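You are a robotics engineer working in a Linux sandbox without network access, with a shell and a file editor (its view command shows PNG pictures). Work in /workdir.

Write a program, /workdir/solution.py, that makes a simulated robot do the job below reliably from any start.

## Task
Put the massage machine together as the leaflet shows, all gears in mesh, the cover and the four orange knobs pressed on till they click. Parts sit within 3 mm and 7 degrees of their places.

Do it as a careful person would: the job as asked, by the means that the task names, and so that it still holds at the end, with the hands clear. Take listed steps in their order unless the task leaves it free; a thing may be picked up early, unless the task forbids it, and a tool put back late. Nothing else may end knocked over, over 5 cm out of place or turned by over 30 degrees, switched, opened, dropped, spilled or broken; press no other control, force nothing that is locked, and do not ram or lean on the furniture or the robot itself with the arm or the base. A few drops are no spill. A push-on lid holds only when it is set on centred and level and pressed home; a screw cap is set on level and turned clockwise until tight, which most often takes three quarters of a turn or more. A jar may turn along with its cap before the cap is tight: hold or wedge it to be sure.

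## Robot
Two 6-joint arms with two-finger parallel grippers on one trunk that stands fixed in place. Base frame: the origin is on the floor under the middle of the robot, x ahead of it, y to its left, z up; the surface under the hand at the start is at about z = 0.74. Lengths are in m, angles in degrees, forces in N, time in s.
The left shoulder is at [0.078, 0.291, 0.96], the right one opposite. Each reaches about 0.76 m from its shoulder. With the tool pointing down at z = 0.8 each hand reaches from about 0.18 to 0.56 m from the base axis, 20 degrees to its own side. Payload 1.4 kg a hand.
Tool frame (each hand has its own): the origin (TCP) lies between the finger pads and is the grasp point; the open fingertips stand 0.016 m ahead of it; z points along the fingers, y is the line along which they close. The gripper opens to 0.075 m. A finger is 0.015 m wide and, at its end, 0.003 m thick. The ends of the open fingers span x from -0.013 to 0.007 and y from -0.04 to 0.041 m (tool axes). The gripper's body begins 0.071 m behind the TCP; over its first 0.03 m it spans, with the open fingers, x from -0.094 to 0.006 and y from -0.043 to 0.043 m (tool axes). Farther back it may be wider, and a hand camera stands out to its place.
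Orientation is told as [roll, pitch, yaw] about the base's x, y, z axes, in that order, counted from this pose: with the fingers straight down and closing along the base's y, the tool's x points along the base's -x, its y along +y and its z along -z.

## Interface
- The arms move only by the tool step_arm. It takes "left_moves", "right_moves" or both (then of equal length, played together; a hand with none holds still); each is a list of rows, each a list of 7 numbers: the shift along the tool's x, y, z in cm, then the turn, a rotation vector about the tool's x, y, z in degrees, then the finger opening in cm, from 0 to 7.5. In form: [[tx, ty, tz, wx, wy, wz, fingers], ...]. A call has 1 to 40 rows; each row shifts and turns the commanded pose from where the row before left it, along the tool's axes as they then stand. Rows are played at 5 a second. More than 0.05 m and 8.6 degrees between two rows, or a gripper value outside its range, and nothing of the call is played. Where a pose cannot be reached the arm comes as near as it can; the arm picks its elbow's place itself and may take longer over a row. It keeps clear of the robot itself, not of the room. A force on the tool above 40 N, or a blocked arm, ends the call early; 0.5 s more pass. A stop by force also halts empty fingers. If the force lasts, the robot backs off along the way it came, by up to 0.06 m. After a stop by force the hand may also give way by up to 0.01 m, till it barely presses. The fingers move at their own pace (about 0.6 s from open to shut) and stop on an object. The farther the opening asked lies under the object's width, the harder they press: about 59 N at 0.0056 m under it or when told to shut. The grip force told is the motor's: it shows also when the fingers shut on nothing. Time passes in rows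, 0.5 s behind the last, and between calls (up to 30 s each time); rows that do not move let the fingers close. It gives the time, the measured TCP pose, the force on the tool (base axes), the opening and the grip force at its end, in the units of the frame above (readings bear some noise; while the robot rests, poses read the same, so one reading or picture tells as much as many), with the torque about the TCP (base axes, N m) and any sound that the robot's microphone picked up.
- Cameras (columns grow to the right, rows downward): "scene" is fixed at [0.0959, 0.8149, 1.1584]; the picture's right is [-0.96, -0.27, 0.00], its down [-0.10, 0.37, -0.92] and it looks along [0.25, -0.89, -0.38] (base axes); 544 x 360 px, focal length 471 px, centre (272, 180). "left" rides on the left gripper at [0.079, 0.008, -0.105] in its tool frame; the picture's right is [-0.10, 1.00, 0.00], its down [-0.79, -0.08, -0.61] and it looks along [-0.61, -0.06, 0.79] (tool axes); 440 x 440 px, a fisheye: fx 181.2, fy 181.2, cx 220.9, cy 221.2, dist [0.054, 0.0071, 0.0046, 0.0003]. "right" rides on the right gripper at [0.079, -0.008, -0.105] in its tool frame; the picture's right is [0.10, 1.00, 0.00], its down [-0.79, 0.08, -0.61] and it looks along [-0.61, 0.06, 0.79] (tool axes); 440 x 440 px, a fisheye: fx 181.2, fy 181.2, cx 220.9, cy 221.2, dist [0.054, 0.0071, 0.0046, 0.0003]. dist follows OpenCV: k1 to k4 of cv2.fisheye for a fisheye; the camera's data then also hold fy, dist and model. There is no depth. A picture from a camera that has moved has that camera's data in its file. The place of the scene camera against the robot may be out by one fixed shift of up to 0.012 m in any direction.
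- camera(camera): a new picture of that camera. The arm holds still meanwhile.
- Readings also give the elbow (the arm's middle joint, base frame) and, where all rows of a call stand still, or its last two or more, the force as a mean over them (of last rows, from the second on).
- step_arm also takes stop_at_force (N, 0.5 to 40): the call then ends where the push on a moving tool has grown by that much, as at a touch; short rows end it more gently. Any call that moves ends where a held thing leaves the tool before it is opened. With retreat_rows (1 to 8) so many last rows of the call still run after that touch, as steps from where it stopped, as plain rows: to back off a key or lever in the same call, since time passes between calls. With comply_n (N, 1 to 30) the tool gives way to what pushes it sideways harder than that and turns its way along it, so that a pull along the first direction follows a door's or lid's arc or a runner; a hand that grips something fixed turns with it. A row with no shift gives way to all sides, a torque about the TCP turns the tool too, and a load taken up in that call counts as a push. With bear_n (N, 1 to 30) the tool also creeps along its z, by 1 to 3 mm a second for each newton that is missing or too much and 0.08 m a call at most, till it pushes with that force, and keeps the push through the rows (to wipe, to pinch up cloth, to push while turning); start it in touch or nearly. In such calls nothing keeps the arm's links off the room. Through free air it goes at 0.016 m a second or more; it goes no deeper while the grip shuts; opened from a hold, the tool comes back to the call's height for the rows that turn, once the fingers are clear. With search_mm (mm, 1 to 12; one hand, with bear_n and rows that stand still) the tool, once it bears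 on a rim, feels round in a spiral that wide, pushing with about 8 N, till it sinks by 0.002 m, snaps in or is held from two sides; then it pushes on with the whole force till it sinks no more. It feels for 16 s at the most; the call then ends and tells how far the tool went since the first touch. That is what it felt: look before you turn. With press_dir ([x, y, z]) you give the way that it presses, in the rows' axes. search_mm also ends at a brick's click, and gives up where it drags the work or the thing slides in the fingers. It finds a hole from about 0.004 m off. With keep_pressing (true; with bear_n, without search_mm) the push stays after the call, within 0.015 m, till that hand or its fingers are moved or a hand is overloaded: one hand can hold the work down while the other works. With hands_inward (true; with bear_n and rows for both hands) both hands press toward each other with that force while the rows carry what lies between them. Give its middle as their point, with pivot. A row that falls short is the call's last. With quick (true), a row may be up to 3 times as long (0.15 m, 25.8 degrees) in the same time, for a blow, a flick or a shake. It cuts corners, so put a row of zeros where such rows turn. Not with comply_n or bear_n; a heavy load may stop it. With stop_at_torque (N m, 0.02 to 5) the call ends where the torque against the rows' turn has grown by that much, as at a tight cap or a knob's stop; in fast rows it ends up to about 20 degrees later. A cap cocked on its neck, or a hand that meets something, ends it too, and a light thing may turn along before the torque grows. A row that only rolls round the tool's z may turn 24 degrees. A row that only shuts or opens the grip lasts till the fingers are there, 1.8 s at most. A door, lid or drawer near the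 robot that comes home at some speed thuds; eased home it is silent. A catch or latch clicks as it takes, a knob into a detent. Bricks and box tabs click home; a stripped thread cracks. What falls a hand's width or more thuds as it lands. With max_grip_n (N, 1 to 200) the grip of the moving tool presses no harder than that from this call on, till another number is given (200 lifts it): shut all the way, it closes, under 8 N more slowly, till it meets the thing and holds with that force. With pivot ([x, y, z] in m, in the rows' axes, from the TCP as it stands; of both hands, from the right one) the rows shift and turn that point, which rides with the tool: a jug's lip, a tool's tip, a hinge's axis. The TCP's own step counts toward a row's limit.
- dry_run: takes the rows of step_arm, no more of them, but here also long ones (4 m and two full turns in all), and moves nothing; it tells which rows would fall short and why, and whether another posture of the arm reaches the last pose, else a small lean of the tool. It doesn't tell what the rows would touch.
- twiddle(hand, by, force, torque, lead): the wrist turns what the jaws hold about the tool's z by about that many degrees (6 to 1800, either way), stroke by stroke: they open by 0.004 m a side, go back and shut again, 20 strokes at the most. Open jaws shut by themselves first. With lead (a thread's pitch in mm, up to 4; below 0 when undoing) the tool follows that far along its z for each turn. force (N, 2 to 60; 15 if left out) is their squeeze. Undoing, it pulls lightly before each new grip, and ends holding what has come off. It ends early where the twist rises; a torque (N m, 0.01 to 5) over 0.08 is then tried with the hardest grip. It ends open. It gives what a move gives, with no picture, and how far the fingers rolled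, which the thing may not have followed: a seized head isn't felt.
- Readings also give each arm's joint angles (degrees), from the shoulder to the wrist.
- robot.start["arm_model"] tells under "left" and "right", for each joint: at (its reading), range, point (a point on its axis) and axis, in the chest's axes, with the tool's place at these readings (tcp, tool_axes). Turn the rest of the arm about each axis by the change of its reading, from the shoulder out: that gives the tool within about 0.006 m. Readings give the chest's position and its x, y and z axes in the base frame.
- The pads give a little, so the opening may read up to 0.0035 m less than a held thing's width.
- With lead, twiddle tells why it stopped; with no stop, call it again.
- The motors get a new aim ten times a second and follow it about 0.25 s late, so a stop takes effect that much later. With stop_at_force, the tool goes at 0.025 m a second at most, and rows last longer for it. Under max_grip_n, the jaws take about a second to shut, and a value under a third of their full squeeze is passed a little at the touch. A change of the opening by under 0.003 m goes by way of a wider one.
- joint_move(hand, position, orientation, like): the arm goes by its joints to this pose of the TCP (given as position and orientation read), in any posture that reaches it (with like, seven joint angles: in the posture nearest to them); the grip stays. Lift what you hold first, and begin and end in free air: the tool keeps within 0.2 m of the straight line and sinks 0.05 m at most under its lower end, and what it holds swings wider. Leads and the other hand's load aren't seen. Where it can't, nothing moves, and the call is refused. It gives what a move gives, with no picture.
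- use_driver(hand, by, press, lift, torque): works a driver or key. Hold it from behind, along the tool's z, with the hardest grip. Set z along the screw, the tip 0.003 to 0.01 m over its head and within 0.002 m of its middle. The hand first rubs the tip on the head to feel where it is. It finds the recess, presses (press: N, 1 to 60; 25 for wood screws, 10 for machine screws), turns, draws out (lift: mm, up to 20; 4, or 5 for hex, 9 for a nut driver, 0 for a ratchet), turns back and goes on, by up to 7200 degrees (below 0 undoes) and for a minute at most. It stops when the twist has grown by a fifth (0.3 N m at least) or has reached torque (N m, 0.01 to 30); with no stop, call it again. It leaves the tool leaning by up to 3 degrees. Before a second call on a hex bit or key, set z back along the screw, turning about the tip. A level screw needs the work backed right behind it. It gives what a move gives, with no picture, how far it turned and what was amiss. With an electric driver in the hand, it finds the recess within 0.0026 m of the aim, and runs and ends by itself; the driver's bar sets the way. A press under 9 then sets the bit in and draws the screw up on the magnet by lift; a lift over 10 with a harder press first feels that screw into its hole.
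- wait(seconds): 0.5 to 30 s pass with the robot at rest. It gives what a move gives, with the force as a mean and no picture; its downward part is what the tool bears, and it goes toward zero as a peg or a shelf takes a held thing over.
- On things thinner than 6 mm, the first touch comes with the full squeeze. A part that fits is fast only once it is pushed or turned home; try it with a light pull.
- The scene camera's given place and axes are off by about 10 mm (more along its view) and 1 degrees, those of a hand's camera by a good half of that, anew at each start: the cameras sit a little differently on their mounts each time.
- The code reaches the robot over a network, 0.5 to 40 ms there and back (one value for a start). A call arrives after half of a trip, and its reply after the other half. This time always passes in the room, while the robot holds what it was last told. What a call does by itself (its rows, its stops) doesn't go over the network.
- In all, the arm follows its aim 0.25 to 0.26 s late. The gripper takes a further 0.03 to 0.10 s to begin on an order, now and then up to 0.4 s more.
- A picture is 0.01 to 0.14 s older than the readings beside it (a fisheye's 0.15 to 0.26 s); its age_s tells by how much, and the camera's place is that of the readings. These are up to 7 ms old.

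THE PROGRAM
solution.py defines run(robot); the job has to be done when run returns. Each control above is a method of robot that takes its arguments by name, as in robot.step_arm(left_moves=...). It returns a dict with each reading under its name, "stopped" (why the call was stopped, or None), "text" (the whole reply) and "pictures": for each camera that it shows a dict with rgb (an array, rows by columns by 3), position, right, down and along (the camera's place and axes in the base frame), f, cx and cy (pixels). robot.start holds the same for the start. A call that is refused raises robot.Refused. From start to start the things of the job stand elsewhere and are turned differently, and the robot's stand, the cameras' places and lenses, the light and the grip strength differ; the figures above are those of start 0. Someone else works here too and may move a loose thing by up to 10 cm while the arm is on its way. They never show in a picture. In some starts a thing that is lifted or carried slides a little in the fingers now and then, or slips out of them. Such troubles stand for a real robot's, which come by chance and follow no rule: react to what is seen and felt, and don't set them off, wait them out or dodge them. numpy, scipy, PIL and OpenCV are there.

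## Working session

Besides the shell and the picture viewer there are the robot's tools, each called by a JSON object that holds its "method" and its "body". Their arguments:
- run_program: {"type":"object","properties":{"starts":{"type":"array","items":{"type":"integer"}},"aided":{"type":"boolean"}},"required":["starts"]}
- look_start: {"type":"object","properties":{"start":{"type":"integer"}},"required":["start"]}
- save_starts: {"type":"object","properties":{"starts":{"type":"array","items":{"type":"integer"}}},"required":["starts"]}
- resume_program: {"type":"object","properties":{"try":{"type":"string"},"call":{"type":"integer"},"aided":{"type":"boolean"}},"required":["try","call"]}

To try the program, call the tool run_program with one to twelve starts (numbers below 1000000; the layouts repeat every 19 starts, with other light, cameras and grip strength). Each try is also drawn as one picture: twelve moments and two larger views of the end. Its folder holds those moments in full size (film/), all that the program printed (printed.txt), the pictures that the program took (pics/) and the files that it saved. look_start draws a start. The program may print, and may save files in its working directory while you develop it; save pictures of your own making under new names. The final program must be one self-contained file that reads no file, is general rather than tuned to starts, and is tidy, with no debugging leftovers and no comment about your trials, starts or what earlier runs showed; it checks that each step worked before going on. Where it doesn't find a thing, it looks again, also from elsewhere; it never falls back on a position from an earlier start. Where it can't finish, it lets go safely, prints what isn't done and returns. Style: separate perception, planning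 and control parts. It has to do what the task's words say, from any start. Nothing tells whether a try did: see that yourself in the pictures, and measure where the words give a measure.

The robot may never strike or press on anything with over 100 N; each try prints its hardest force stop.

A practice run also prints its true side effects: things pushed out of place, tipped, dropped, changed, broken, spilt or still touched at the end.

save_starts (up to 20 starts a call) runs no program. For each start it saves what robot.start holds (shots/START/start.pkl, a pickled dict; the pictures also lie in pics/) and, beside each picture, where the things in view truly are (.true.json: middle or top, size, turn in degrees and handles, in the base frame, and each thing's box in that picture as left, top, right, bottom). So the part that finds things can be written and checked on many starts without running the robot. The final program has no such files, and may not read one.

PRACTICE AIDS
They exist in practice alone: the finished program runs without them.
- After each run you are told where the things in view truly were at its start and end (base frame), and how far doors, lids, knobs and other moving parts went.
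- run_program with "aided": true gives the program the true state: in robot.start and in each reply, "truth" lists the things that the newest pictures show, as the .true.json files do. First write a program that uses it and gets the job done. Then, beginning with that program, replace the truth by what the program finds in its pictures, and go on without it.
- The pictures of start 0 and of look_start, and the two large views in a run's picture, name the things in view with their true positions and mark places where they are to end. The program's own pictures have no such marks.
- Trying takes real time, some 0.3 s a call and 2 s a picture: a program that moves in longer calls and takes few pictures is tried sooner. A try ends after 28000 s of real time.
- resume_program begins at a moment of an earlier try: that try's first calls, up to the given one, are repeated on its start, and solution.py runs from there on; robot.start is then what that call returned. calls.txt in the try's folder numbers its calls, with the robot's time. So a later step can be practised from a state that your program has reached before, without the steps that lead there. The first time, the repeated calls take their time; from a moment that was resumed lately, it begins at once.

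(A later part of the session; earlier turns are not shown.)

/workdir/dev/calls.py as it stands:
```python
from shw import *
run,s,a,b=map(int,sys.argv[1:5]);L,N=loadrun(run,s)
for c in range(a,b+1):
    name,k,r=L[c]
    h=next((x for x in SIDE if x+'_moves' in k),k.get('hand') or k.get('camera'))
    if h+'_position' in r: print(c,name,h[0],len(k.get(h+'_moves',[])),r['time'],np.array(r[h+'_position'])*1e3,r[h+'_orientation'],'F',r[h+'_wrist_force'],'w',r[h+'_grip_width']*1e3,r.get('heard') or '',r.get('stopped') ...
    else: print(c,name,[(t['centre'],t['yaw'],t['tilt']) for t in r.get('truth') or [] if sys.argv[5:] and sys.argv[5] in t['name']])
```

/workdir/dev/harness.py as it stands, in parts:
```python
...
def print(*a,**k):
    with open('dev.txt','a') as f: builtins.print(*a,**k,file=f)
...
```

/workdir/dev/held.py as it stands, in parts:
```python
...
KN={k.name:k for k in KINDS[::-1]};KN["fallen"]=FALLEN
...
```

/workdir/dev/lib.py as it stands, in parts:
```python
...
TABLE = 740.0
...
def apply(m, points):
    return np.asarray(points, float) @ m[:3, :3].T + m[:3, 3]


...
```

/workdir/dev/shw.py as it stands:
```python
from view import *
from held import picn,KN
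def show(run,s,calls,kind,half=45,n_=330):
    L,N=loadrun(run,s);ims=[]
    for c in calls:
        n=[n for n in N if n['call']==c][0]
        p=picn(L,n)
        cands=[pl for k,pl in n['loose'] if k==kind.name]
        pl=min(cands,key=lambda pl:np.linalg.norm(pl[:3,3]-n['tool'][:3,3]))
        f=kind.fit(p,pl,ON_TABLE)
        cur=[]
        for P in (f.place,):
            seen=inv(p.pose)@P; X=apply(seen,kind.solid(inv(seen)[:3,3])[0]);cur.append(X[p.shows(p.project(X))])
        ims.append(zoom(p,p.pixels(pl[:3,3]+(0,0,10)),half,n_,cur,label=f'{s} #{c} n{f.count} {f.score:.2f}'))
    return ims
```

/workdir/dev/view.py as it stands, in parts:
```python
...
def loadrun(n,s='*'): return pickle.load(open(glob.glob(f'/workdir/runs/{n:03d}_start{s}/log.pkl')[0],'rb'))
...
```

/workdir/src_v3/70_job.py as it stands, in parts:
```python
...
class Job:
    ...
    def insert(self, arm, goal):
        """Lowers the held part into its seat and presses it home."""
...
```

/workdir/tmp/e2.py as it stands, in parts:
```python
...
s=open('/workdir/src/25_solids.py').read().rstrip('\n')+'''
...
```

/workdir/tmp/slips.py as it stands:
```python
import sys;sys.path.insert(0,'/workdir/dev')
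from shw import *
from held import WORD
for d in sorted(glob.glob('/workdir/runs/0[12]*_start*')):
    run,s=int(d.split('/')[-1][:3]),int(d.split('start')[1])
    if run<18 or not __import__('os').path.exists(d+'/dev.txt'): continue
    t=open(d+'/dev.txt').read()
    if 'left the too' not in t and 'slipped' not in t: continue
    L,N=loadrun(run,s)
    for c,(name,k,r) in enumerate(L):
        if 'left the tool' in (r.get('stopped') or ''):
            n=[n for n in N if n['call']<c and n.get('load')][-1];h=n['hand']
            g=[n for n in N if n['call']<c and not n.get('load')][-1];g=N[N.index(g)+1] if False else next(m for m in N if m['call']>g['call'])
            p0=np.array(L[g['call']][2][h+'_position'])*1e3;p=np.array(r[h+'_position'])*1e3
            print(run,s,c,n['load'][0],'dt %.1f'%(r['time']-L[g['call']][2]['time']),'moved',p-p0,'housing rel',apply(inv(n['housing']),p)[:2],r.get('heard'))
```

```bash
cd /workdir; awk '/PICK knob/{n++} n==1' runs/028_start111/dev.txt | head -70 | cut -c1-230; cat tmp/v9.py; cd dev; python calls.py 28 111 278 297 knob | cut -c1-260
```

```text
#253 t410 PICK knob left lean 0 heading -105 width 28.6 cost 0.3 
  #255 loose True [280.2 -43. ] 0 true-est [ -0.9  -1.4  -0.1 109.    0. ]
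  #255 trim [-0.9  1.7  0.3] -> [-0.9  1.7  0.3] [-0.  -0.1  0.1] n 0
  #256 trim [-0.1 -0.3 -0.1] -> [-0.1 -0.3 -0.1] [ 0.2  0.  -0. ] n 0
  #256 at grasp [-0.4  0. ] z -0.1
  #258 gripped True w26.9 [-0.7 -0.3 21.1]
  #261 look est [ 0.2  0.2 28.5 -0.1 -0.  -0.3] true [ -0.8   0.3  27.8 108.6   0. ] F [-3.   1.6 -0.5] w26.9
  #261 held est [ 0.1  0.4 28.5 -0.1 -0.  -0.3] true [ -0.8   0.3  27.8 108.6   0. ] F [-3.   1.6 -0.5] w26.9
  #261 disc turn 179.4 -> 178.9 true-est [ 0.1  0.  -0.2  0.1  0. ]
  #263 look est [ 0.2  0.6 12.2 -0.1 -0.   0.2] true [ -0.8   0.6  11.8 109.1   0. ] F [-0.2 -0.5  1.4] w26.9
  #263 held est [ 0.1  0.7 12.  -0.1 -0.   0.2] true [ -0.8   0.6  11.8 109.1   0. ] F [-0.2 -0.5  1.4] w26.9
  #263 disc turn 178.9 -> 178.0 true-est [ 0.1  0.  -0.2  1.   0. ]
  #265 trim [ 1.1 -0.1 -1. ] -> [ 0.2 -0.3 -3.8] [ 0.5 -0.1  0.2] n 2
  #267 bear6 est [ 1.1  1.5 -1.2 -0.2  0.3 -0.2] true  F [ 2.4 -1.3 -0.1] w26.9
  #268 look est [-0.   0.5 -2.3 -0.2  0.3 -0.2] true [  0.2   1.   -1.2 109.    0. ] F [ 2.4 -1.3 -0.1] w26.9
  #268 home? knob [-0.2  0.1 -1.7 -0.  -0.  -0. ] true [  0.2   1.   -1.2 109.    0. ]
PRESS 10
  #272 trim [ 0.6 -0.2 -0.5] -> [ 0.6 -0.2 -0.5] [-0.2 -0.3 -0.2] n 0
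  #273 t435.5 step_arm {'bear_n': 10} {'heard': 'snap'}
  #278 loose True [275.    8.3] 0 true-est [ -1.5  -1.2  -0.2 101.    0. ]
import sys;sys.path.insert(0,'/workdir/dev')
from shw import *
ims=[]
for a in sys.argv[1:]:
    run,s,c=map(int,a.split(':'));L,N=loadrun(run,s)
    n=[n for n in N if n['call']>=c][0];p=picn(L,n);k=KN[n['load'][0]]
    pl=n['tool']@n['load'][1]
    f=k.fit(p,pl,(2,2,.7,.01,.01,.1),.02);s0=k.fit(p,pl,[1e-3]*6,1e-5).seen
    X=[apply(z,k.solid(inv(z)[:3,3])[0]) for z in (s0,f.seen)]
    ims.append(zoom(p,p.pixels(pl[:3,3]+(0,0,12)),55,300,[x[p.shows(p.project(x))] for x in X],label=f"{a} n{f.count} {f.score:.2f}",gain=1.6))
save(grid(ims,4))
278 camera [([0.286, 0.14, 0.753], 94.0, 0), ([0.277, 0.075, 0.753], -10.0, 0), ([0.285, 0.006, 0.753], 101.0, 0), ([0.399, 0.115, 0.819], 135.0, 0)]
279 step_arm l 5 445.8 [278.   -5.8 772. ] [2.0, -2.7, -153.2] F [-3.9, 5.5, 1.4] w 49.0  
280 camera [([0.286, 0.14, 0.753], 94.0, 0), ([0.277, 0.075, 0.753], -10.0, 0), ([0.285, 0.006, 0.753], 101.0, 0), ([0.399, 0.115, 0.819], 135.0, 0)]
281 step_arm l 4 447.3 [277.5  -6.4 757.6] [2.5, -2.5, -153.2] F [1.0, -0.1, 2.2] w 49.0  
282 step_arm l 2 448.5 [277.5  -6.2 757.7] [2.5, -2.5, -153.0] F [1.4, -1.3, 3.3] w 27.3  
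283 camera [([0.286, 0.14, 0.753], 94.0, 0), ([0.277, 0.075, 0.753], -10.0, 0), ([0.284, 0.007, 0.754], 101.0, 1), ([0.399, 0.115, 0.819], 135.0, 0)]
284 step_arm l 6 450.4 [278.7  -5.  788.5] [2.6, -2.5, -152.9] F [-0.4, -0.4, -3.3] w 27.3  
285 step_arm l 14 453.9 [400.8 167.3 860.4] [1.7, -2.7, -95.3] F [-1.3, -0.1, 1.2] w 27.3  
286 camera [([0.286, 0.14, 0.753], 94.0, 0), ([0.277, 0.075, 0.753], -10.0, 0), ([0.4, 0.173, 0.857], 159.0, 1), ([0.399, 0.115, 0.819], 135.0, 0)]
287 step_arm l 4 455.4 [399.8 168.3 840.5] [1.4, -2.7, -93.9] F [-3.3, 0.9, 1.9] w 27.3  
288 camera [([0.286, 0.14, 0.753], 94.0, 0), ([0.277, 0.075, 0.753], -10.0, 0), ([0.399, 0.174, 0.837], 160.0, 1), ([0.399, 0.115, 0.819], 135.0, 0)]
289 step_arm l 3 456.8 [400.2 170.3 840.1] [1.5, -2.5, -93.6] F [-0.1, 0.2, 0.8] w 27.3  
290 step_arm l 8 458.9 [398.7 171.2 828.1] [1.1, -2.3, -93.7] F [3.5, -2.6, 6.2] w 27.3  
291 joint_move l 0 459.7 [398.2 171.3 829.2] [1.0, -2.2, -93.7] F [3.4, -1.4, 1.0] w 27.3  
292 step_arm l 20 464.3 [399.2 171.6 827.5] [1.6, -2.0, -94.0] F [0.3, -0.4, 8.8] w 27.3  
293 joint_move l 0 465.0 [399.2 171.9 828.8] [1.6, -1.9, -94.1] F [0.6, -0.1, 1.7] w 27.3  
294 camera [([0.286, 0.14, 0.753], 94.0, 0), ([0.277, 0.075, 0.753], -10.0, 0), ([0.399, 0.178, 0.825], 160.0, 1), ([0.4, 0.118, 0.823], 135.0, 7)]
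295 step_arm l 2 466.3 [399.1 171.6 828.8] [1.6, -1.9, -94.1] F [0.3, 0.2, 1.2] w 48.300000000000004 thud 
296 step_arm l 6 468.1 [398.3 171.8 863.6] [1.9, -2.0, -94.2] F [0.2, 0.7, -2.6] w 48.300000000000004  
297 step_arm l 2 469.2 [398.2 171.8 865.1] [1.9, -2.0, -94.2] F [-0.4, 1.0, -3.2] w 0.0  
```

```bash
cd /workdir/dev; export OMP_NUM_THREADS=1 OPENBLAS_NUM_THREADS=1; python calls.py 28 111 255 268 knob | cut -c1-200; cd ../tmp; python v9.py 28:111:258 28:111:263 28:111:283 28:111:286 28:111:288 28:111:294; cat ../dev/hous.py ../dev/held.py
```

```text
255 camera [([0.286, 0.14, 0.753], 94.0, 0), ([0.277, 0.075, 0.753], -10.0, 0), ([0.285, 0.006, 0.753], 101.0, 0), ([0.29, -0.046, 0.753], 109.0, 0)]
256 step_arm l 3 412.9 [284.7 -58.  759.1] [-0.2, -3.5, -108.1] F [-1.2, 3.0, 1.9] w 48.599999999999994  
257 step_arm l 2 414.1 [285.  -58.5 758.9] [0.0, -3.6, -108.1] F [-3.5, 4.6, 1.4] w 26.9  
258 camera [([0.286, 0.14, 0.753], 94.0, 0), ([0.277, 0.075, 0.753], -10.0, 0), ([0.285, 0.006, 0.753], 101.0, 0), ([0.29, -0.047, 0.753], 109.0, 0)]
259 step_arm l 6 415.9 [284.8 -55.4 788.4] [-0.4, -3.3, -108.0] F [0.2, 0.2, -2.6] w 26.9  
260 step_arm l 15 419.6 [399.1 108.5 852.9] [0.1, -3.4, -78.7] F [-3.0, 1.6, -0.5] w 26.9  
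261 camera [([0.286, 0.14, 0.753], 94.0, 0), ([0.277, 0.075, 0.753], -10.0, 0), ([0.285, 0.006, 0.753], 101.0, 0), ([0.399, 0.115, 0.847], 138.0, 0)]
262 step_arm l 4 421.2 [398.9 106.9 836.2] [0.1, -3.3, -79.0] F [-0.2, -0.5, 1.4] w 26.9  
263 camera [([0.286, 0.14, 0.753], 94.0, 0), ([0.277, 0.075, 0.753], -10.0, 0), ([0.285, 0.006, 0.753], 101.0, 0), ([0.399, 0.115, 0.831], 138.0, 0)]
264 step_arm l 3 422.6 [396.3 108.4 833.4] [-0.5, -3.0, -79.1] F [-1.7, 1.5, 0.9] w 26.9  
265 step_arm l 3 423.7 [398.1 108.  832.9] [-0.3, -3.3, -80.1] F [2.4, -1.2, 1.4] w 26.9  
266 step_arm l 8 425.9 [399.  107.  821.5] [0.0, -3.5, -80.2] F [2.8, -2.3, 5.6] w 26.9  
267 joint_move l 0 426.6 [398.9 106.6 823. ] [0.0, -3.4, -80.2] F [2.4, -1.3, -0.1] w 26.9  
268 camera [([0.286, 0.14, 0.753], 94.0, 0), ([0.277, 0.075, 0.753], -10.0, 0), ([0.285, 0.006, 0.753], 101.0, 0), ([0.399, 0.114, 0.818], 137.0, 0)]
from shw import *
run,s=map(int,sys.argv[1:3]);L,N=loadrun(run,s);last=None
for n in N[:int(sys.argv[3])]:
    h=n['housing'];print(n['call'],n['hand'][0],int(n['seen']),h[:2,3].round(1),round(yaw_of(h)/DEG,1),end=' | ')
if sys.argv[4:]:
    ims=[]
    for c in map(int,sys.argv[4:]):
        n=[n for n in N if n['call']==c][0];p=picn(L,n);seen=inv(p.pose)@n['housing'];X=apply(seen,HOUSING_SHAPE(inv(seen)[:3,3])[0])
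        ims.append(zoom(p,p.pixels(n['housing'][:3,3]+(0,0,30)),130,400,[X[p.shows(p.project(X))]],label=c,gain=1.3))
    save(grid(ims,4))
from view import *
import lib
KN={k.name:k for k in KINDS[::-1]};KN["fallen"]=FALLEN
WORD={'battery':'battery','motor':'motor','idler':'idler','drive gear':'drive','cover':'cover','disc':'disc','knob':'knob'}
def picn(L,n):
    d=list(L[n['call']][2]['pictures'].values())[0];p=Picture(d,n['gains']);p.raw=d['rgb'];p.pose=n['pose']
    p.hide([apply(inv(p.pose)@n['tool'],o) for o in gripper_outlines(n['opening'])]);return p
def true_in_housing(r,name,near):
    T=r.get('truth') or [];H=[t for t in T if 'housing' in t['name']]
    if not H: return None
    H=flat(H[0]['centre'][0]*1e3,H[0]['centre'][1]*1e3,H[0]['yaw']*DEG)
    C=[apply(inv(H),np.array(t['centre'])*1e3)-(0,0,t['size'][2]*500) for t in T if WORD[name] in t['name']]
    C=[c for c in C if np.linalg.norm(c-near)<10]
    return C[0] if C else None
def held_cases(runs):
    for f in runs:
        L,N=pickle.load(open(f+'/log.pkl','rb'))
        for n in N:
            if n['kind']=='look' and n['load'] and n['seen']:
                name,place=n['load'];m=inv(n['housing'])@n['tool']@place
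                t=true_in_housing(L[n['call']][2],name,m[:3,3])
                if t is not None:
                    m=m.copy();m[:3,3]=t;p=picn(L,n);yield f,n,name,p,inv(p.pose)@n['housing']@m
```

View /workdir/tmp/a.png

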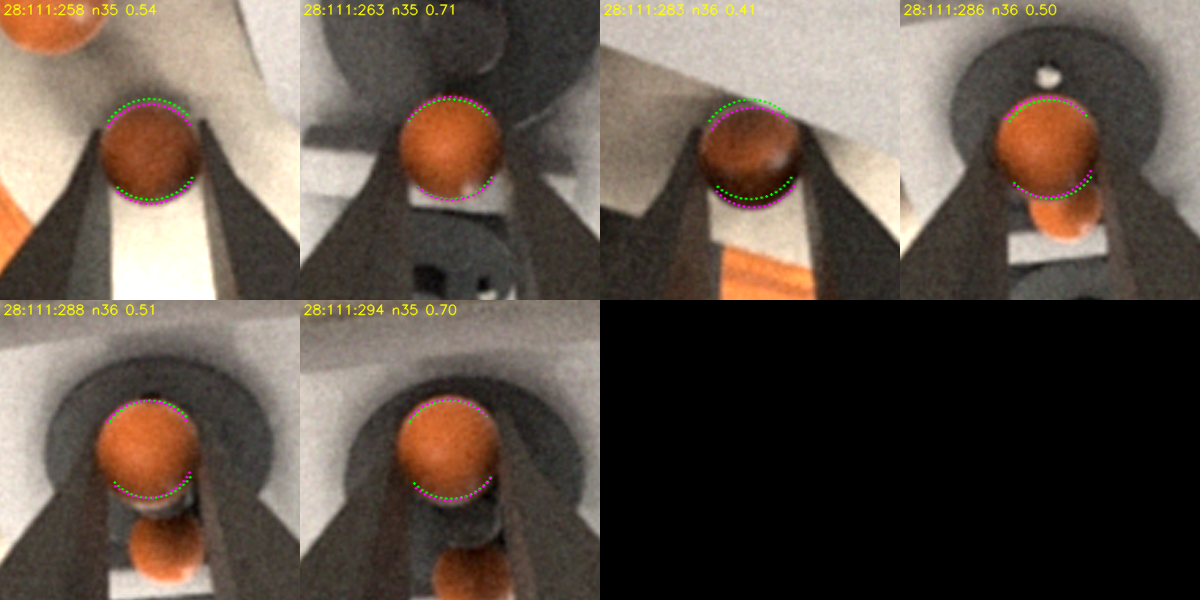

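```bash
cd /workdir; cat > dev/downstat.py <<'E'
import re,sys,glob
import numpy as np
kind=sys.argv[1]
def arr(s): return np.array([float(x) for x in s.split()])
rows=[]
for run in sys.argv[2:]:
  for f in sorted(glob.glob(f'/workdir/runs/0{run}_start*/dev.txt')):
    L=open(f).read().split('\n');cur=None
    for i,l in enumerate(L):
        m=re.search(r'PICK (.*?) (left|right) lean (-?\d+)',l)
        if m: cur=m.group(1);lean=m.group(3);first=None
        if cur==kind and re.search(r'#\d+ held est',l): lasth=l
        if cur==kind and 'home? '+kind in l:
            e=re.search(r'est \[(.*?)\] true \[(.*?)\]',L[i-1])
            h=re.search(r'home\? .*? (\[(.*?)\]|None) true \[(.*?)\]',l)
            if e and h:
                b=[x for x in L[i-4:i] if 'bear6' in x]
                rows.append((f.split('/')[-2],l.split()[0],lean,arr(e.group(1))[:3],arr(e.group(2))[:3],None if h.group(2) is None else arr(h.group(2))[2],'w' if 'bear6w' in b[-1] else '' if b else '?'))
rows.sort(key=lambda r:r[3][2])
print(len(rows))
E=np.array([r[3]-r[4] for r in rows]);print('est-true mean',E.mean(0).round(2),'sd',E.std(0).round(2))
lo=[r for r in rows if r[3][2]<0.8]
print('low:',len(lo),'max true z',max(r[4][2] for r in lo),'max lateral est',max(np.hypot(*r[3][:2]) for r in lo))
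for r in rows:
    if r[3][2]>=0.8 and '111' not in r[0]: print(*r)
E
python dev/downstat.py knob 22 23 24 25 28
```

```text
246
est-true mean [ 0.36 -0.22  0.24] sd [0.95 0.93 1.22]
low: 174 max true z 0.0 max lateral est 6.767569726275452
023_start1 #382 10 [2.6 2.  5.6] [2.3 2.8 5.8] 8.3 w
022_start9 #790 30 [2.5 2.  5.8] [2.2 2.  7. ] 7.4 w
022_start9 #819 30 [3.  5.2 6. ] [3.3 5.  7. ] 6.1 w
022_start9 #828 30 [3.2 4.7 6. ] [3.3 5.  7. ] None w
022_start9 #801 30 [2.8 5.  6.1] [3.3 5.  7. ] 11.0 w
022_start9 #896 30 [1.6 3.6 6.2] [3.3 5.  8. ] 9.7 w
028_start108 #295 0 [-4.4 -1.2  6.2] [-3.9 -0.6  5.8] 0.2 w
028_start110 #365 20 [ 0.3 -0.1  6.3] [-0.7  2.9  5.8] 6.3 w
022_start9 #810 30 [3.1 5.7 6.4] [3.3 6.  7. ] None w
022_start9 #780 30 [2.2 4.8 6.5] [3.3 5.  7. ] None w
022_start9 #988 30 [3.3 4.2 6.5] [3.3 6.  8. ] None w
028_start110 #352 20 [-0.3 -0.1  6.5] [-1.5  2.8  5.8] 6.6 w
022_start9 #916 30 [1.7 6.4 6.7] [3.3 7.  7. ] None w
022_start9 #569 20 [-2.1  2.9  6.8] [-4.9  1.2  7. ] 8.1 w
022_start9 #663 20 [-3.   2.4  6.8] [-5.9  1.3  7. ] 8.7 w
022_start9 #686 20 [-3.8  3.9  6.8] [-5.8  2.3  7. ] 9.8 w
022_start9 #905 30 [1.6 2.9 6.8] [3.2 4.  8. ] 6.6 w
022_start9 #926 30 [2.  1.7 6.8] [3.2 3.  8. ] 8.0 w
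022_start9 #977 30 [2.9 4.8 6.8] [3.3 5.  8. ] 5.9 w
022_start9 #590 20 [-3.   1.1  6.9] [-4.9 -0.8  7. ] 9.0 w
022_start9 #599 20 [-3.2  1.3  6.9] [-4.9  0.2  7. ] 8.9 w
022_start9 #609 20 [-2.9  1.5  6.9] [-5.9 -0.7  7. ] 8.7 w
022_start9 #581 20 [-2.4  2.9  7. ] [-4.9  1.2  7. ] 8.8 w
022_start9 #696 20 [-2.8  3.4  7. ] [-5.9  1.3  7. ] 9.5 w
022_start9 #966 30 [3.  6.7 7. ] [3.4 8.  8. ] None w
022_start9 #557 20 [-3.9  3.8  7.1] [-6.8  2.3  7. ] 9.8 w
022_start9 #675 20 [-3.3  3.3  7.1] [-5.9  1.3  7. ] 9.5 w
022_start9 #645 20 [-3.8  5.3  7.4] [-6.8  4.3  7. ] None w
022_start9 #654 20 [-3.3  3.5  7.4] [-5.8  2.3  7. ] 9.9 w
022_start9 #887 30 [2.  7.  7.4] [3.4 8.  7. ] None w
022_start9 #935 30 [1.9 2.  7.8] [3.2 3.  8. ] 8.1 w
```

```bash
cd /workdir; cat >> dev/downstat.py <<'E'
print(np.histogram([r[3][2] for r in lo],np.arange(-5,1.1,.5)))
for r in lo:
    if np.hypot(*r[3][:2])>2.5 or r[6]=='w': print(*r)
E
python dev/downstat.py knob 22 23 24 25 28 | tail -n +34; for k in idler "drive gear" disc motor battery; do echo $k; python dev/downstat.py "$k" 23 24 25 28 | head -3;  python dev/downstat.py "$k" 23 24 25 28 | awk 'NR>3 && /start/' | grep -v '^ *$' | sed -e 's/\[/ /g;s/\]/ /g' | awk '$6>2 {print}' | head -20; done
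```

```text
022_start9 #935 30 [1.9 2.  7.8] [3.2 3.  8. ] 8.1 w
(array([ 0,  2,  7, 10, 26, 42, 38, 24, 17,  6,  2,  0]), array([-5. , -4.5, -4. , -3.5, -3. , -2.5, -2. , -1.5, -1. , -0.5,  0. ,
        0.5,  1. ]))
023_start36 #379 30 [-0.1  2.9 -3. ] [-1.   3.6 -2.2] -2.1 
024_start44 #282 10 [ 3.1  2.4 -3. ] [ 2.2  2.1 -2.2] 0.3 
024_start20 #405 0 [-1.2 -0.3 -2.9] [-0.7 -0.4 -2.2] -2.2 w
025_start40 #451 10 [-0.3  2.5 -2.5] [-0.4  3.2 -2.2] -0.1 
024_start32 #310 0 [-3.  -1.4 -2.4] [-2.9 -1.7 -2.2] -4.7 
028_start101 #362 30 [-0.2  2.8 -2.4] [-1.5  3.4 -2.2] -1.6 w
024_start20 #429 20 [ 2.3  2.8 -2.3] [ 2.2  3.2 -2.2] 0.0 
024_start55 #399 30 [ 0.5  2.6 -2.2] [-1.1  3.6 -2.2] -1.4 w
023_start3 #334 0 [-2.2 -1.2 -2. ] [-1.  -2.  -2.2] -4.1 
028_start108 #308 0 [-3.   0.3 -1.9] [-2.9  0.3 -2.2] -5.3 w
023_start27 #303 0 [-2.8 -2.  -1.6] [-1.9 -1.7 -2.2] -3.7 
024_start19 #332 10 [ 2.3 -1.1 -1.4] [ 1.2 -0.6 -2.2] -2.9 
023_start21 #325 10 [ 0.5 -3.1 -1.3] [ 0.4 -1.3 -2.2] -3.8 
025_start37 #270 0 [-2.8  1.1 -1.3] [-1.8  2.5 -2.2] -4.4 
023_start22 #385 -8 [ 1.9 -2.9 -1.1] [ 1.9 -1.8 -2.2] -5.0 
024_start32 #339 10 [ 1.5 -2.6 -0.9] [ 0.9 -0.3 -2.2] -3.1 
022_start16 #288 0 [-3.8 -5.6 -0.7] [-2.9 -5.3 -1. ] None 
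023_start22 #332 0 [-2.6 -1.4 -0.7] [-1.  -2.4 -2.2] -3.0 
022_start18 #276 0 [-3.1  0.8 -0.6] [-0.9  2.  -1. ] -4.6 
022_start9 #995 30 [-2.3 -4.5 -0.1] [-0.1 -4.9  0. ] -0.5 
022_start15 #311 10 [ 1.1 -3.5  0.4] [ 0.4 -1.1 -1. ] -3.0 
idler
93
est-true mean [ 0.09  0.49 -0.47] sd [0.74 1.11 0.85]
low: 77 max true z 0.3 max lateral est 4.539823785126467
025_start35 #120 20   1.2 -0.1  2.1   -0.1  0.   0.3  1.5 w
028_start103 #136 0  0.4 1.  2.1   0.1 0.  0.3  1.8 w
025_start45 #145 20  -1.2  4.2 10.9   -0.7  8.6 12.3  10.9 w
025_start45 #133 20  -1.3  4.4 11.    -0.7  8.6 12.3  10.9 w
drive gear
90
est-true mean [0.34 0.31 0.36] sd [0.93 0.96 0.69]
low: 74 max true z -0.2 max lateral est 3.9698866482558417
028_start107 #221 30   0.8 -2.5  2.6   -0.   0.2 -0.2  1.2 w
disc
88
est-true mean [ 0.24 -0.13 -0.5 ] sd [0.59 0.64 0.53]
low: 87 max true z -0.2 max lateral est 2.4698178070456938
motor
52
est-true mean [ 0.28 -0.94  0.06] sd [0.49 2.2  0.68]
low: 27 max true z 0.4 max lateral est 1.3
025_start41 #91 0   0.1 -0.2  9.8    0.3  5.7 11.4  9.6 w
025_start41 #126 0   0.4 -3.1  9.8    0.2  3.7 11.4  0.3 w
025_start41 #103 0   1.3 -3.2 10.2    1.2  3.7 11.4  9.0 w
025_start41 #79 0  -0.7  0.7 10.3   -0.7  6.8 11.4  11.2 w
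025_start41 #138 0   1.6  4.1 10.5    1.5 11.7 11.4  9.1 w
025_start41 #115 0  -1.2  1.9 10.9   -1.6  8.8 11.4  10.1 w
battery
54
est-true mean [-0.04  0.68 -0.26] sd [0.42 0.72 1.75]
low: 30 max true z 11.4 max lateral est 3.006659275674582
023_start3 #48 0   1.  -1.4 10.1    1.4 -2.3 11.4  7.9 w
024_start19 #54 0   1.6  0.1 10.5    2.  -0.2 11.4  10.9 w
028_start102 #67 10   0.5 -2.2 10.6    0.4 -3.3 11.4  8.6 w
028_start110 #51 0   1.1 -2.2 10.8    1.  -3.2 11.4  9.3 w
028_start102 #76 10   0.8 -2.9 12.2    0.4 -3.3 11.4  8.0 w
```

```bash
cd /workdir; cat dev/slips.py; for r in 21 22 23 24 25 28; do python dev/slips.py $r | cut -c1-250; done; for r in 21 22 23 24 25 28; do grep -H "Trying again" runs/0${r}_start*/dev.txt | sed 's/.*because//' ; done | sort | uniq -c | sort -rn
```

```text
import sys,os;sys.path.insert(0,'/workdir/dev')
from shw import *
for d in sorted(glob.glob('/workdir/runs/0*_start*')):
    run,s=int(d.split('/')[-1][:3]),int(d.split('start')[1])
    if run<int(sys.argv[1]) or not os.path.exists(d+'/dev.txt'): continue
    t=open(d+'/dev.txt').read()
    if 'left the too' not in t and 'slipped' not in t: continue
    L,N=loadrun(run,s)
    for c,(name,k,r) in enumerate(L):
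        if 'left the tool' in (r.get('stopped') or ''):
            n=[n for n in N if n['call']<c and n.get('load')][-1];h=n['hand']
            g=max(i for i in range(c) if L[i][1].get(h+'_moves') and L[i][1][h+'_moves'][0][6]==0 and L[i-1][2].get(h+'_finger_force',0)<10 and not (L[i-1][1].get(h+'_moves') and L[i-1][1][h+'_moves'][0][6]==0) and L[i-1][0]=='step_arm')
            p0=np.array(L[g][2][h+'_position'])*1e3;p=np.array(r[h+'_position'])*1e3
            print(run,s,c,n['load'][0],'dt %.1f'%(r['time']-L[g][2]['time']),'moved',p-p0,'housing rel',apply(inv(n['housing']),p)[:2],r.get('heard'),'grip',L[g][2][h+'_finger_force'])
21 11 188 cover dt 4.0 moved [28.3 61.8 82.5] housing rel [169.12  41.91] None grip 55.9
21 3 350 cover dt 2.8 moved [ 2.9  0.3 32.8] housing rel [245.36 -58.64] None grip 56.6
22 1 291 disc dt 4.0 moved [-61.3   8.9  81.5] housing rel [-235.77    7.68] None grip 51.5
22 2 293 disc dt 3.9 moved [42.9 22.2 84.2] housing rel [103.26 -85.05] None grip 51.0
24 20 241 disc dt 3.8 moved [-53.8   6.2  81.5] housing rel [-235.46   15.63] None grip 51.5
24 20 282 disc dt 3.8 moved [-49.3   7.2  82.9] housing rel [-232.19   18.73] None grip 50.8
25 40 218 cover dt 4.1 moved [ 78.8 115.1  71.8] housing rel [212.65  42.08] None grip 51.1
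25 46 62 motor dt 4.4 moved [-39.5 -14.   75.5] housing rel [-33.17 110.45] None grip 50.7
25 63 225 disc dt 4.0 moved [ 24.8 -93.6  98.6] housing rel [-90.24 -53.75] None grip 50.9
28 103 63 motor dt 2.7 moved [ 0.  -1.  26.3] housing rel [-44.48 151.79] None grip 51.3
22 1 291 disc dt 4.0 moved [-61.3   8.9  81.5] housing rel [-235.77    7.68] None grip 51.5
22 2 293 disc dt 3.9 moved [42.9 22.2 84.2] housing rel [103.26 -85.05] None grip 51.0
24 20 241 disc dt 3.8 moved [-53.8   6.2  81.5] housing rel [-235.46   15.63] None grip 51.5
24 20 282 disc dt 3.8 moved [-49.3   7.2  82.9] housing rel [-232.19   18.73] None grip 50.8
25 40 218 cover dt 4.1 moved [ 78.8 115.1  71.8] housing rel [212.65  42.08] None grip 51.1
25 46 62 motor dt 4.4 moved [-39.5 -14.   75.5] housing rel [-33.17 110.45] None grip 50.7
25 63 225 disc dt 4.0 moved [ 24.8 -93.6  98.6] housing rel [-90.24 -53.75] None grip 50.9
28 103 63 motor dt 2.7 moved [ 0.  -1.  26.3] housing rel [-44.48 151.79] None grip 51.3
24 20 241 disc dt 3.8 moved [-53.8   6.2  81.5] housing rel [-235.46   15.63] None grip 51.5
24 20 282 disc dt 3.8 moved [-49.3   7.2  82.9] housing rel [-232.19   18.73] None grip 50.8
25 40 218 cover dt 4.1 moved [ 78.8 115.1  71.8] housing rel [212.65  42.08] None grip 51.1
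25 46 62 motor dt 4.4 moved [-39.5 -14.   75.5] housing rel [-33.17 110.45] None grip 50.7
25 63 225 disc dt 4.0 moved [ 24.8 -93.6  98.6] housing rel [-90.24 -53.75] None grip 50.9
28 103 63 motor dt 2.7 moved [ 0.  -1.  26.3] housing rel [-44.48 151.79] None grip 51.3
24 20 241 disc dt 3.8 moved [-53.8   6.2  81.5] housing rel [-235.46   15.63] None grip 51.5
24 20 282 disc dt 3.8 moved [-49.3   7.2  82.9] housing rel [-232.19   18.73] None grip 50.8
25 40 218 cover dt 4.1 moved [ 78.8 115.1  71.8] housing rel [212.65  42.08] None grip 51.1
25 46 62 motor dt 4.4 moved [-39.5 -14.   75.5] housing rel [-33.17 110.45] None grip 50.7
25 63 225 disc dt 4.0 moved [ 24.8 -93.6  98.6] housing rel [-90.24 -53.75] None grip 50.9
28 103 63 motor dt 2.7 moved [ 0.  -1.  26.3] housing rel [-44.48 151.79] None grip 51.3
25 40 218 cover dt 4.1 moved [ 78.8 115.1  71.8] housing rel [212.65  42.08] None grip 51.1
25 46 62 motor dt 4.4 moved [-39.5 -14.   75.5] housing rel [-33.17 110.45] None grip 50.7
25 63 225 disc dt 4.0 moved [ 24.8 -93.6  98.6] housing rel [-90.24 -53.75] None grip 50.9
28 103 63 motor dt 2.7 moved [ 0.  -1.  26.3] housing rel [-44.48 151.79] None grip 51.3
28 103 63 motor dt 2.7 moved [ 0.  -1.  26.3] housing rel [-44.48 151.79] None grip 51.3
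      8  the cover does not go in.
      8  no knob was found within reach.
      6  the knob does not go in.
      6  no motor was found within reach.
      6  no idler was found within reach.
      3  the idler was not gripped.
      3  a part slipped out of the right hand.
      3  a part slipped out of the left hand.
      2  the right hand cannot reach there.
      2  the motor is not between the fingers.
      2  the motor is no longer in its place.
      2  the knob was not gripped.
      1  the motor was not gripped.
      1  the motor slipped out of the fingers.
      1  the motor does not go in.
      1  the left hand was stopped: out of reach.
      1  the knob is not between the fingers.
      1  the knob is no longer in its place.
      1  the knob has left its seat.
      1  the knob does not come over its seat.
      1  the idler is no longer in its place.
      1  the drive gear is not between the fingers.
      1  the disc slipped out of the fingers.
      1  no drive gear was found within reach.
```

```bash
cd /workdir; cat > dev/downtable.py <<'E'
import sys,os;sys.path.insert(0,'/workdir/dev')
from shw import *
for d in sorted(glob.glob('/workdir/runs/0*_start*')):
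    run,s=int(d.split('/')[-1][:3]),int(d.split('start')[1])
    if run<int(sys.argv[1]) or not os.path.exists(d+'/log.pkl'): continue
    L,N=loadrun(run,s);out=[]
    for c,(name,k,r) in enumerate(L):
        if k.get('bear_n') in (3,8) and c+1<len(L):
            n=[n for n in N if n['call']<c][-1]
            if not n.get('load'): continue
            h=n['hand'];kind=KN[n['load'][0]]
            z0=apply(n['tool']@n['load'][1],kind.solid.base)[:,2].min()-TABLE
            dz=(L[c+1][2][h+'_position'][2]-L[n['call']-1][2][h+'_position'][2])*1e3
            out.append('%s%d:%.1f'%(kind.name[:3],k['bear_n'],z0+dz))
    if out: print(run,s,*out)
E
cd dev; python downtable.py 23
```

```text
23 1 idl3:-0.1
23 21 dis3:0.1
23 22 kno3:-0.1 kno3:-0.1
23 25 bat3:-1.8
23 27 kno3:0.7
23 28 bat3:-1.7
23 3 kno3:0.7 kno3:1.4
23 30 bat3:3.5
23 36 dri3:-1.3 dis3:0.1
23 9 bat3:-1.7 idl3:0.3 dri3:-2.1 dri3:-1.9 dis3:-0.4 kno3:0.4
24 19 idl3:-0.4
24 20 idl3:-1.3
24 23 bat3:-1.3
24 24 kno3:0.9
24 26 bat3:0.8 mot3:0.2 idl3:-0.1 dri3:-0.2 dri3:-0.6
24 32 kno3:2.2
24 44 bat3:-1.9
24 47 bat3:-2.7 idl3:-0.6 dri3:-0.7 dri3:-1.3 dis3:-1.8 kno3:0.9
24 49 bat3:-1.3
24 55 bat3:-0.4 dri3:-0.4 dis3:-0.3
25 35 dri3:-0.1
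25 37 kno3:-0.6
25 38 idl3:-0.6
25 40 mot3:-1.0 dri3:-0.4 dis3:-0.3
25 41 mot3:-1.3
25 45 bat3:0.4 mot3:0.4 idl3:1.4 dri3:0.8 dri3:-1.0
25 63 bat3:-0.5
25 66 bat3:-0.9 idl3:0.7 dri3:0.5 dri3:-1.8 dis3:1.3 dis3:-1.2 kno3:0.9
25 68 bat3:-1.8
26 2 mot3:-2.7
26 7 mot3:-0.2
26 8 mot8:10.7
27 0 mot3:-0.4 mot8:9.3
27 3 mot3:-1.3 mot8:9.3
28 100 kno3:10.2 cov3:-1.2 cov3:-1.6 cov3:-0.7 cov3:-0.6 cov3:-2.2 cov3:-2.0 cov3:-1.3 cov3:-0.5 cov3:-1.5
28 101 bat3:-2.0
28 102 bat3:0.5 mot3:-0.2 idl3:1.0 dri3:-1.2
28 103 kno3:0.6
28 104 bat3:-2.6 idl3:0.1 dri3:-0.5 dri3:-0.6 dis3:-0.1 dis3:-1.5 kno3:0.5
28 106 bat3:-1.5
28 108 kno3:1.1
28 109 idl3:-1.1
28 111 dri3:-0.6 kno3:1.8 kno3:1.6 kno3:1.9 kno3:0.0 kno3:1.5 kno3:-1.2 kno3:0.6
```

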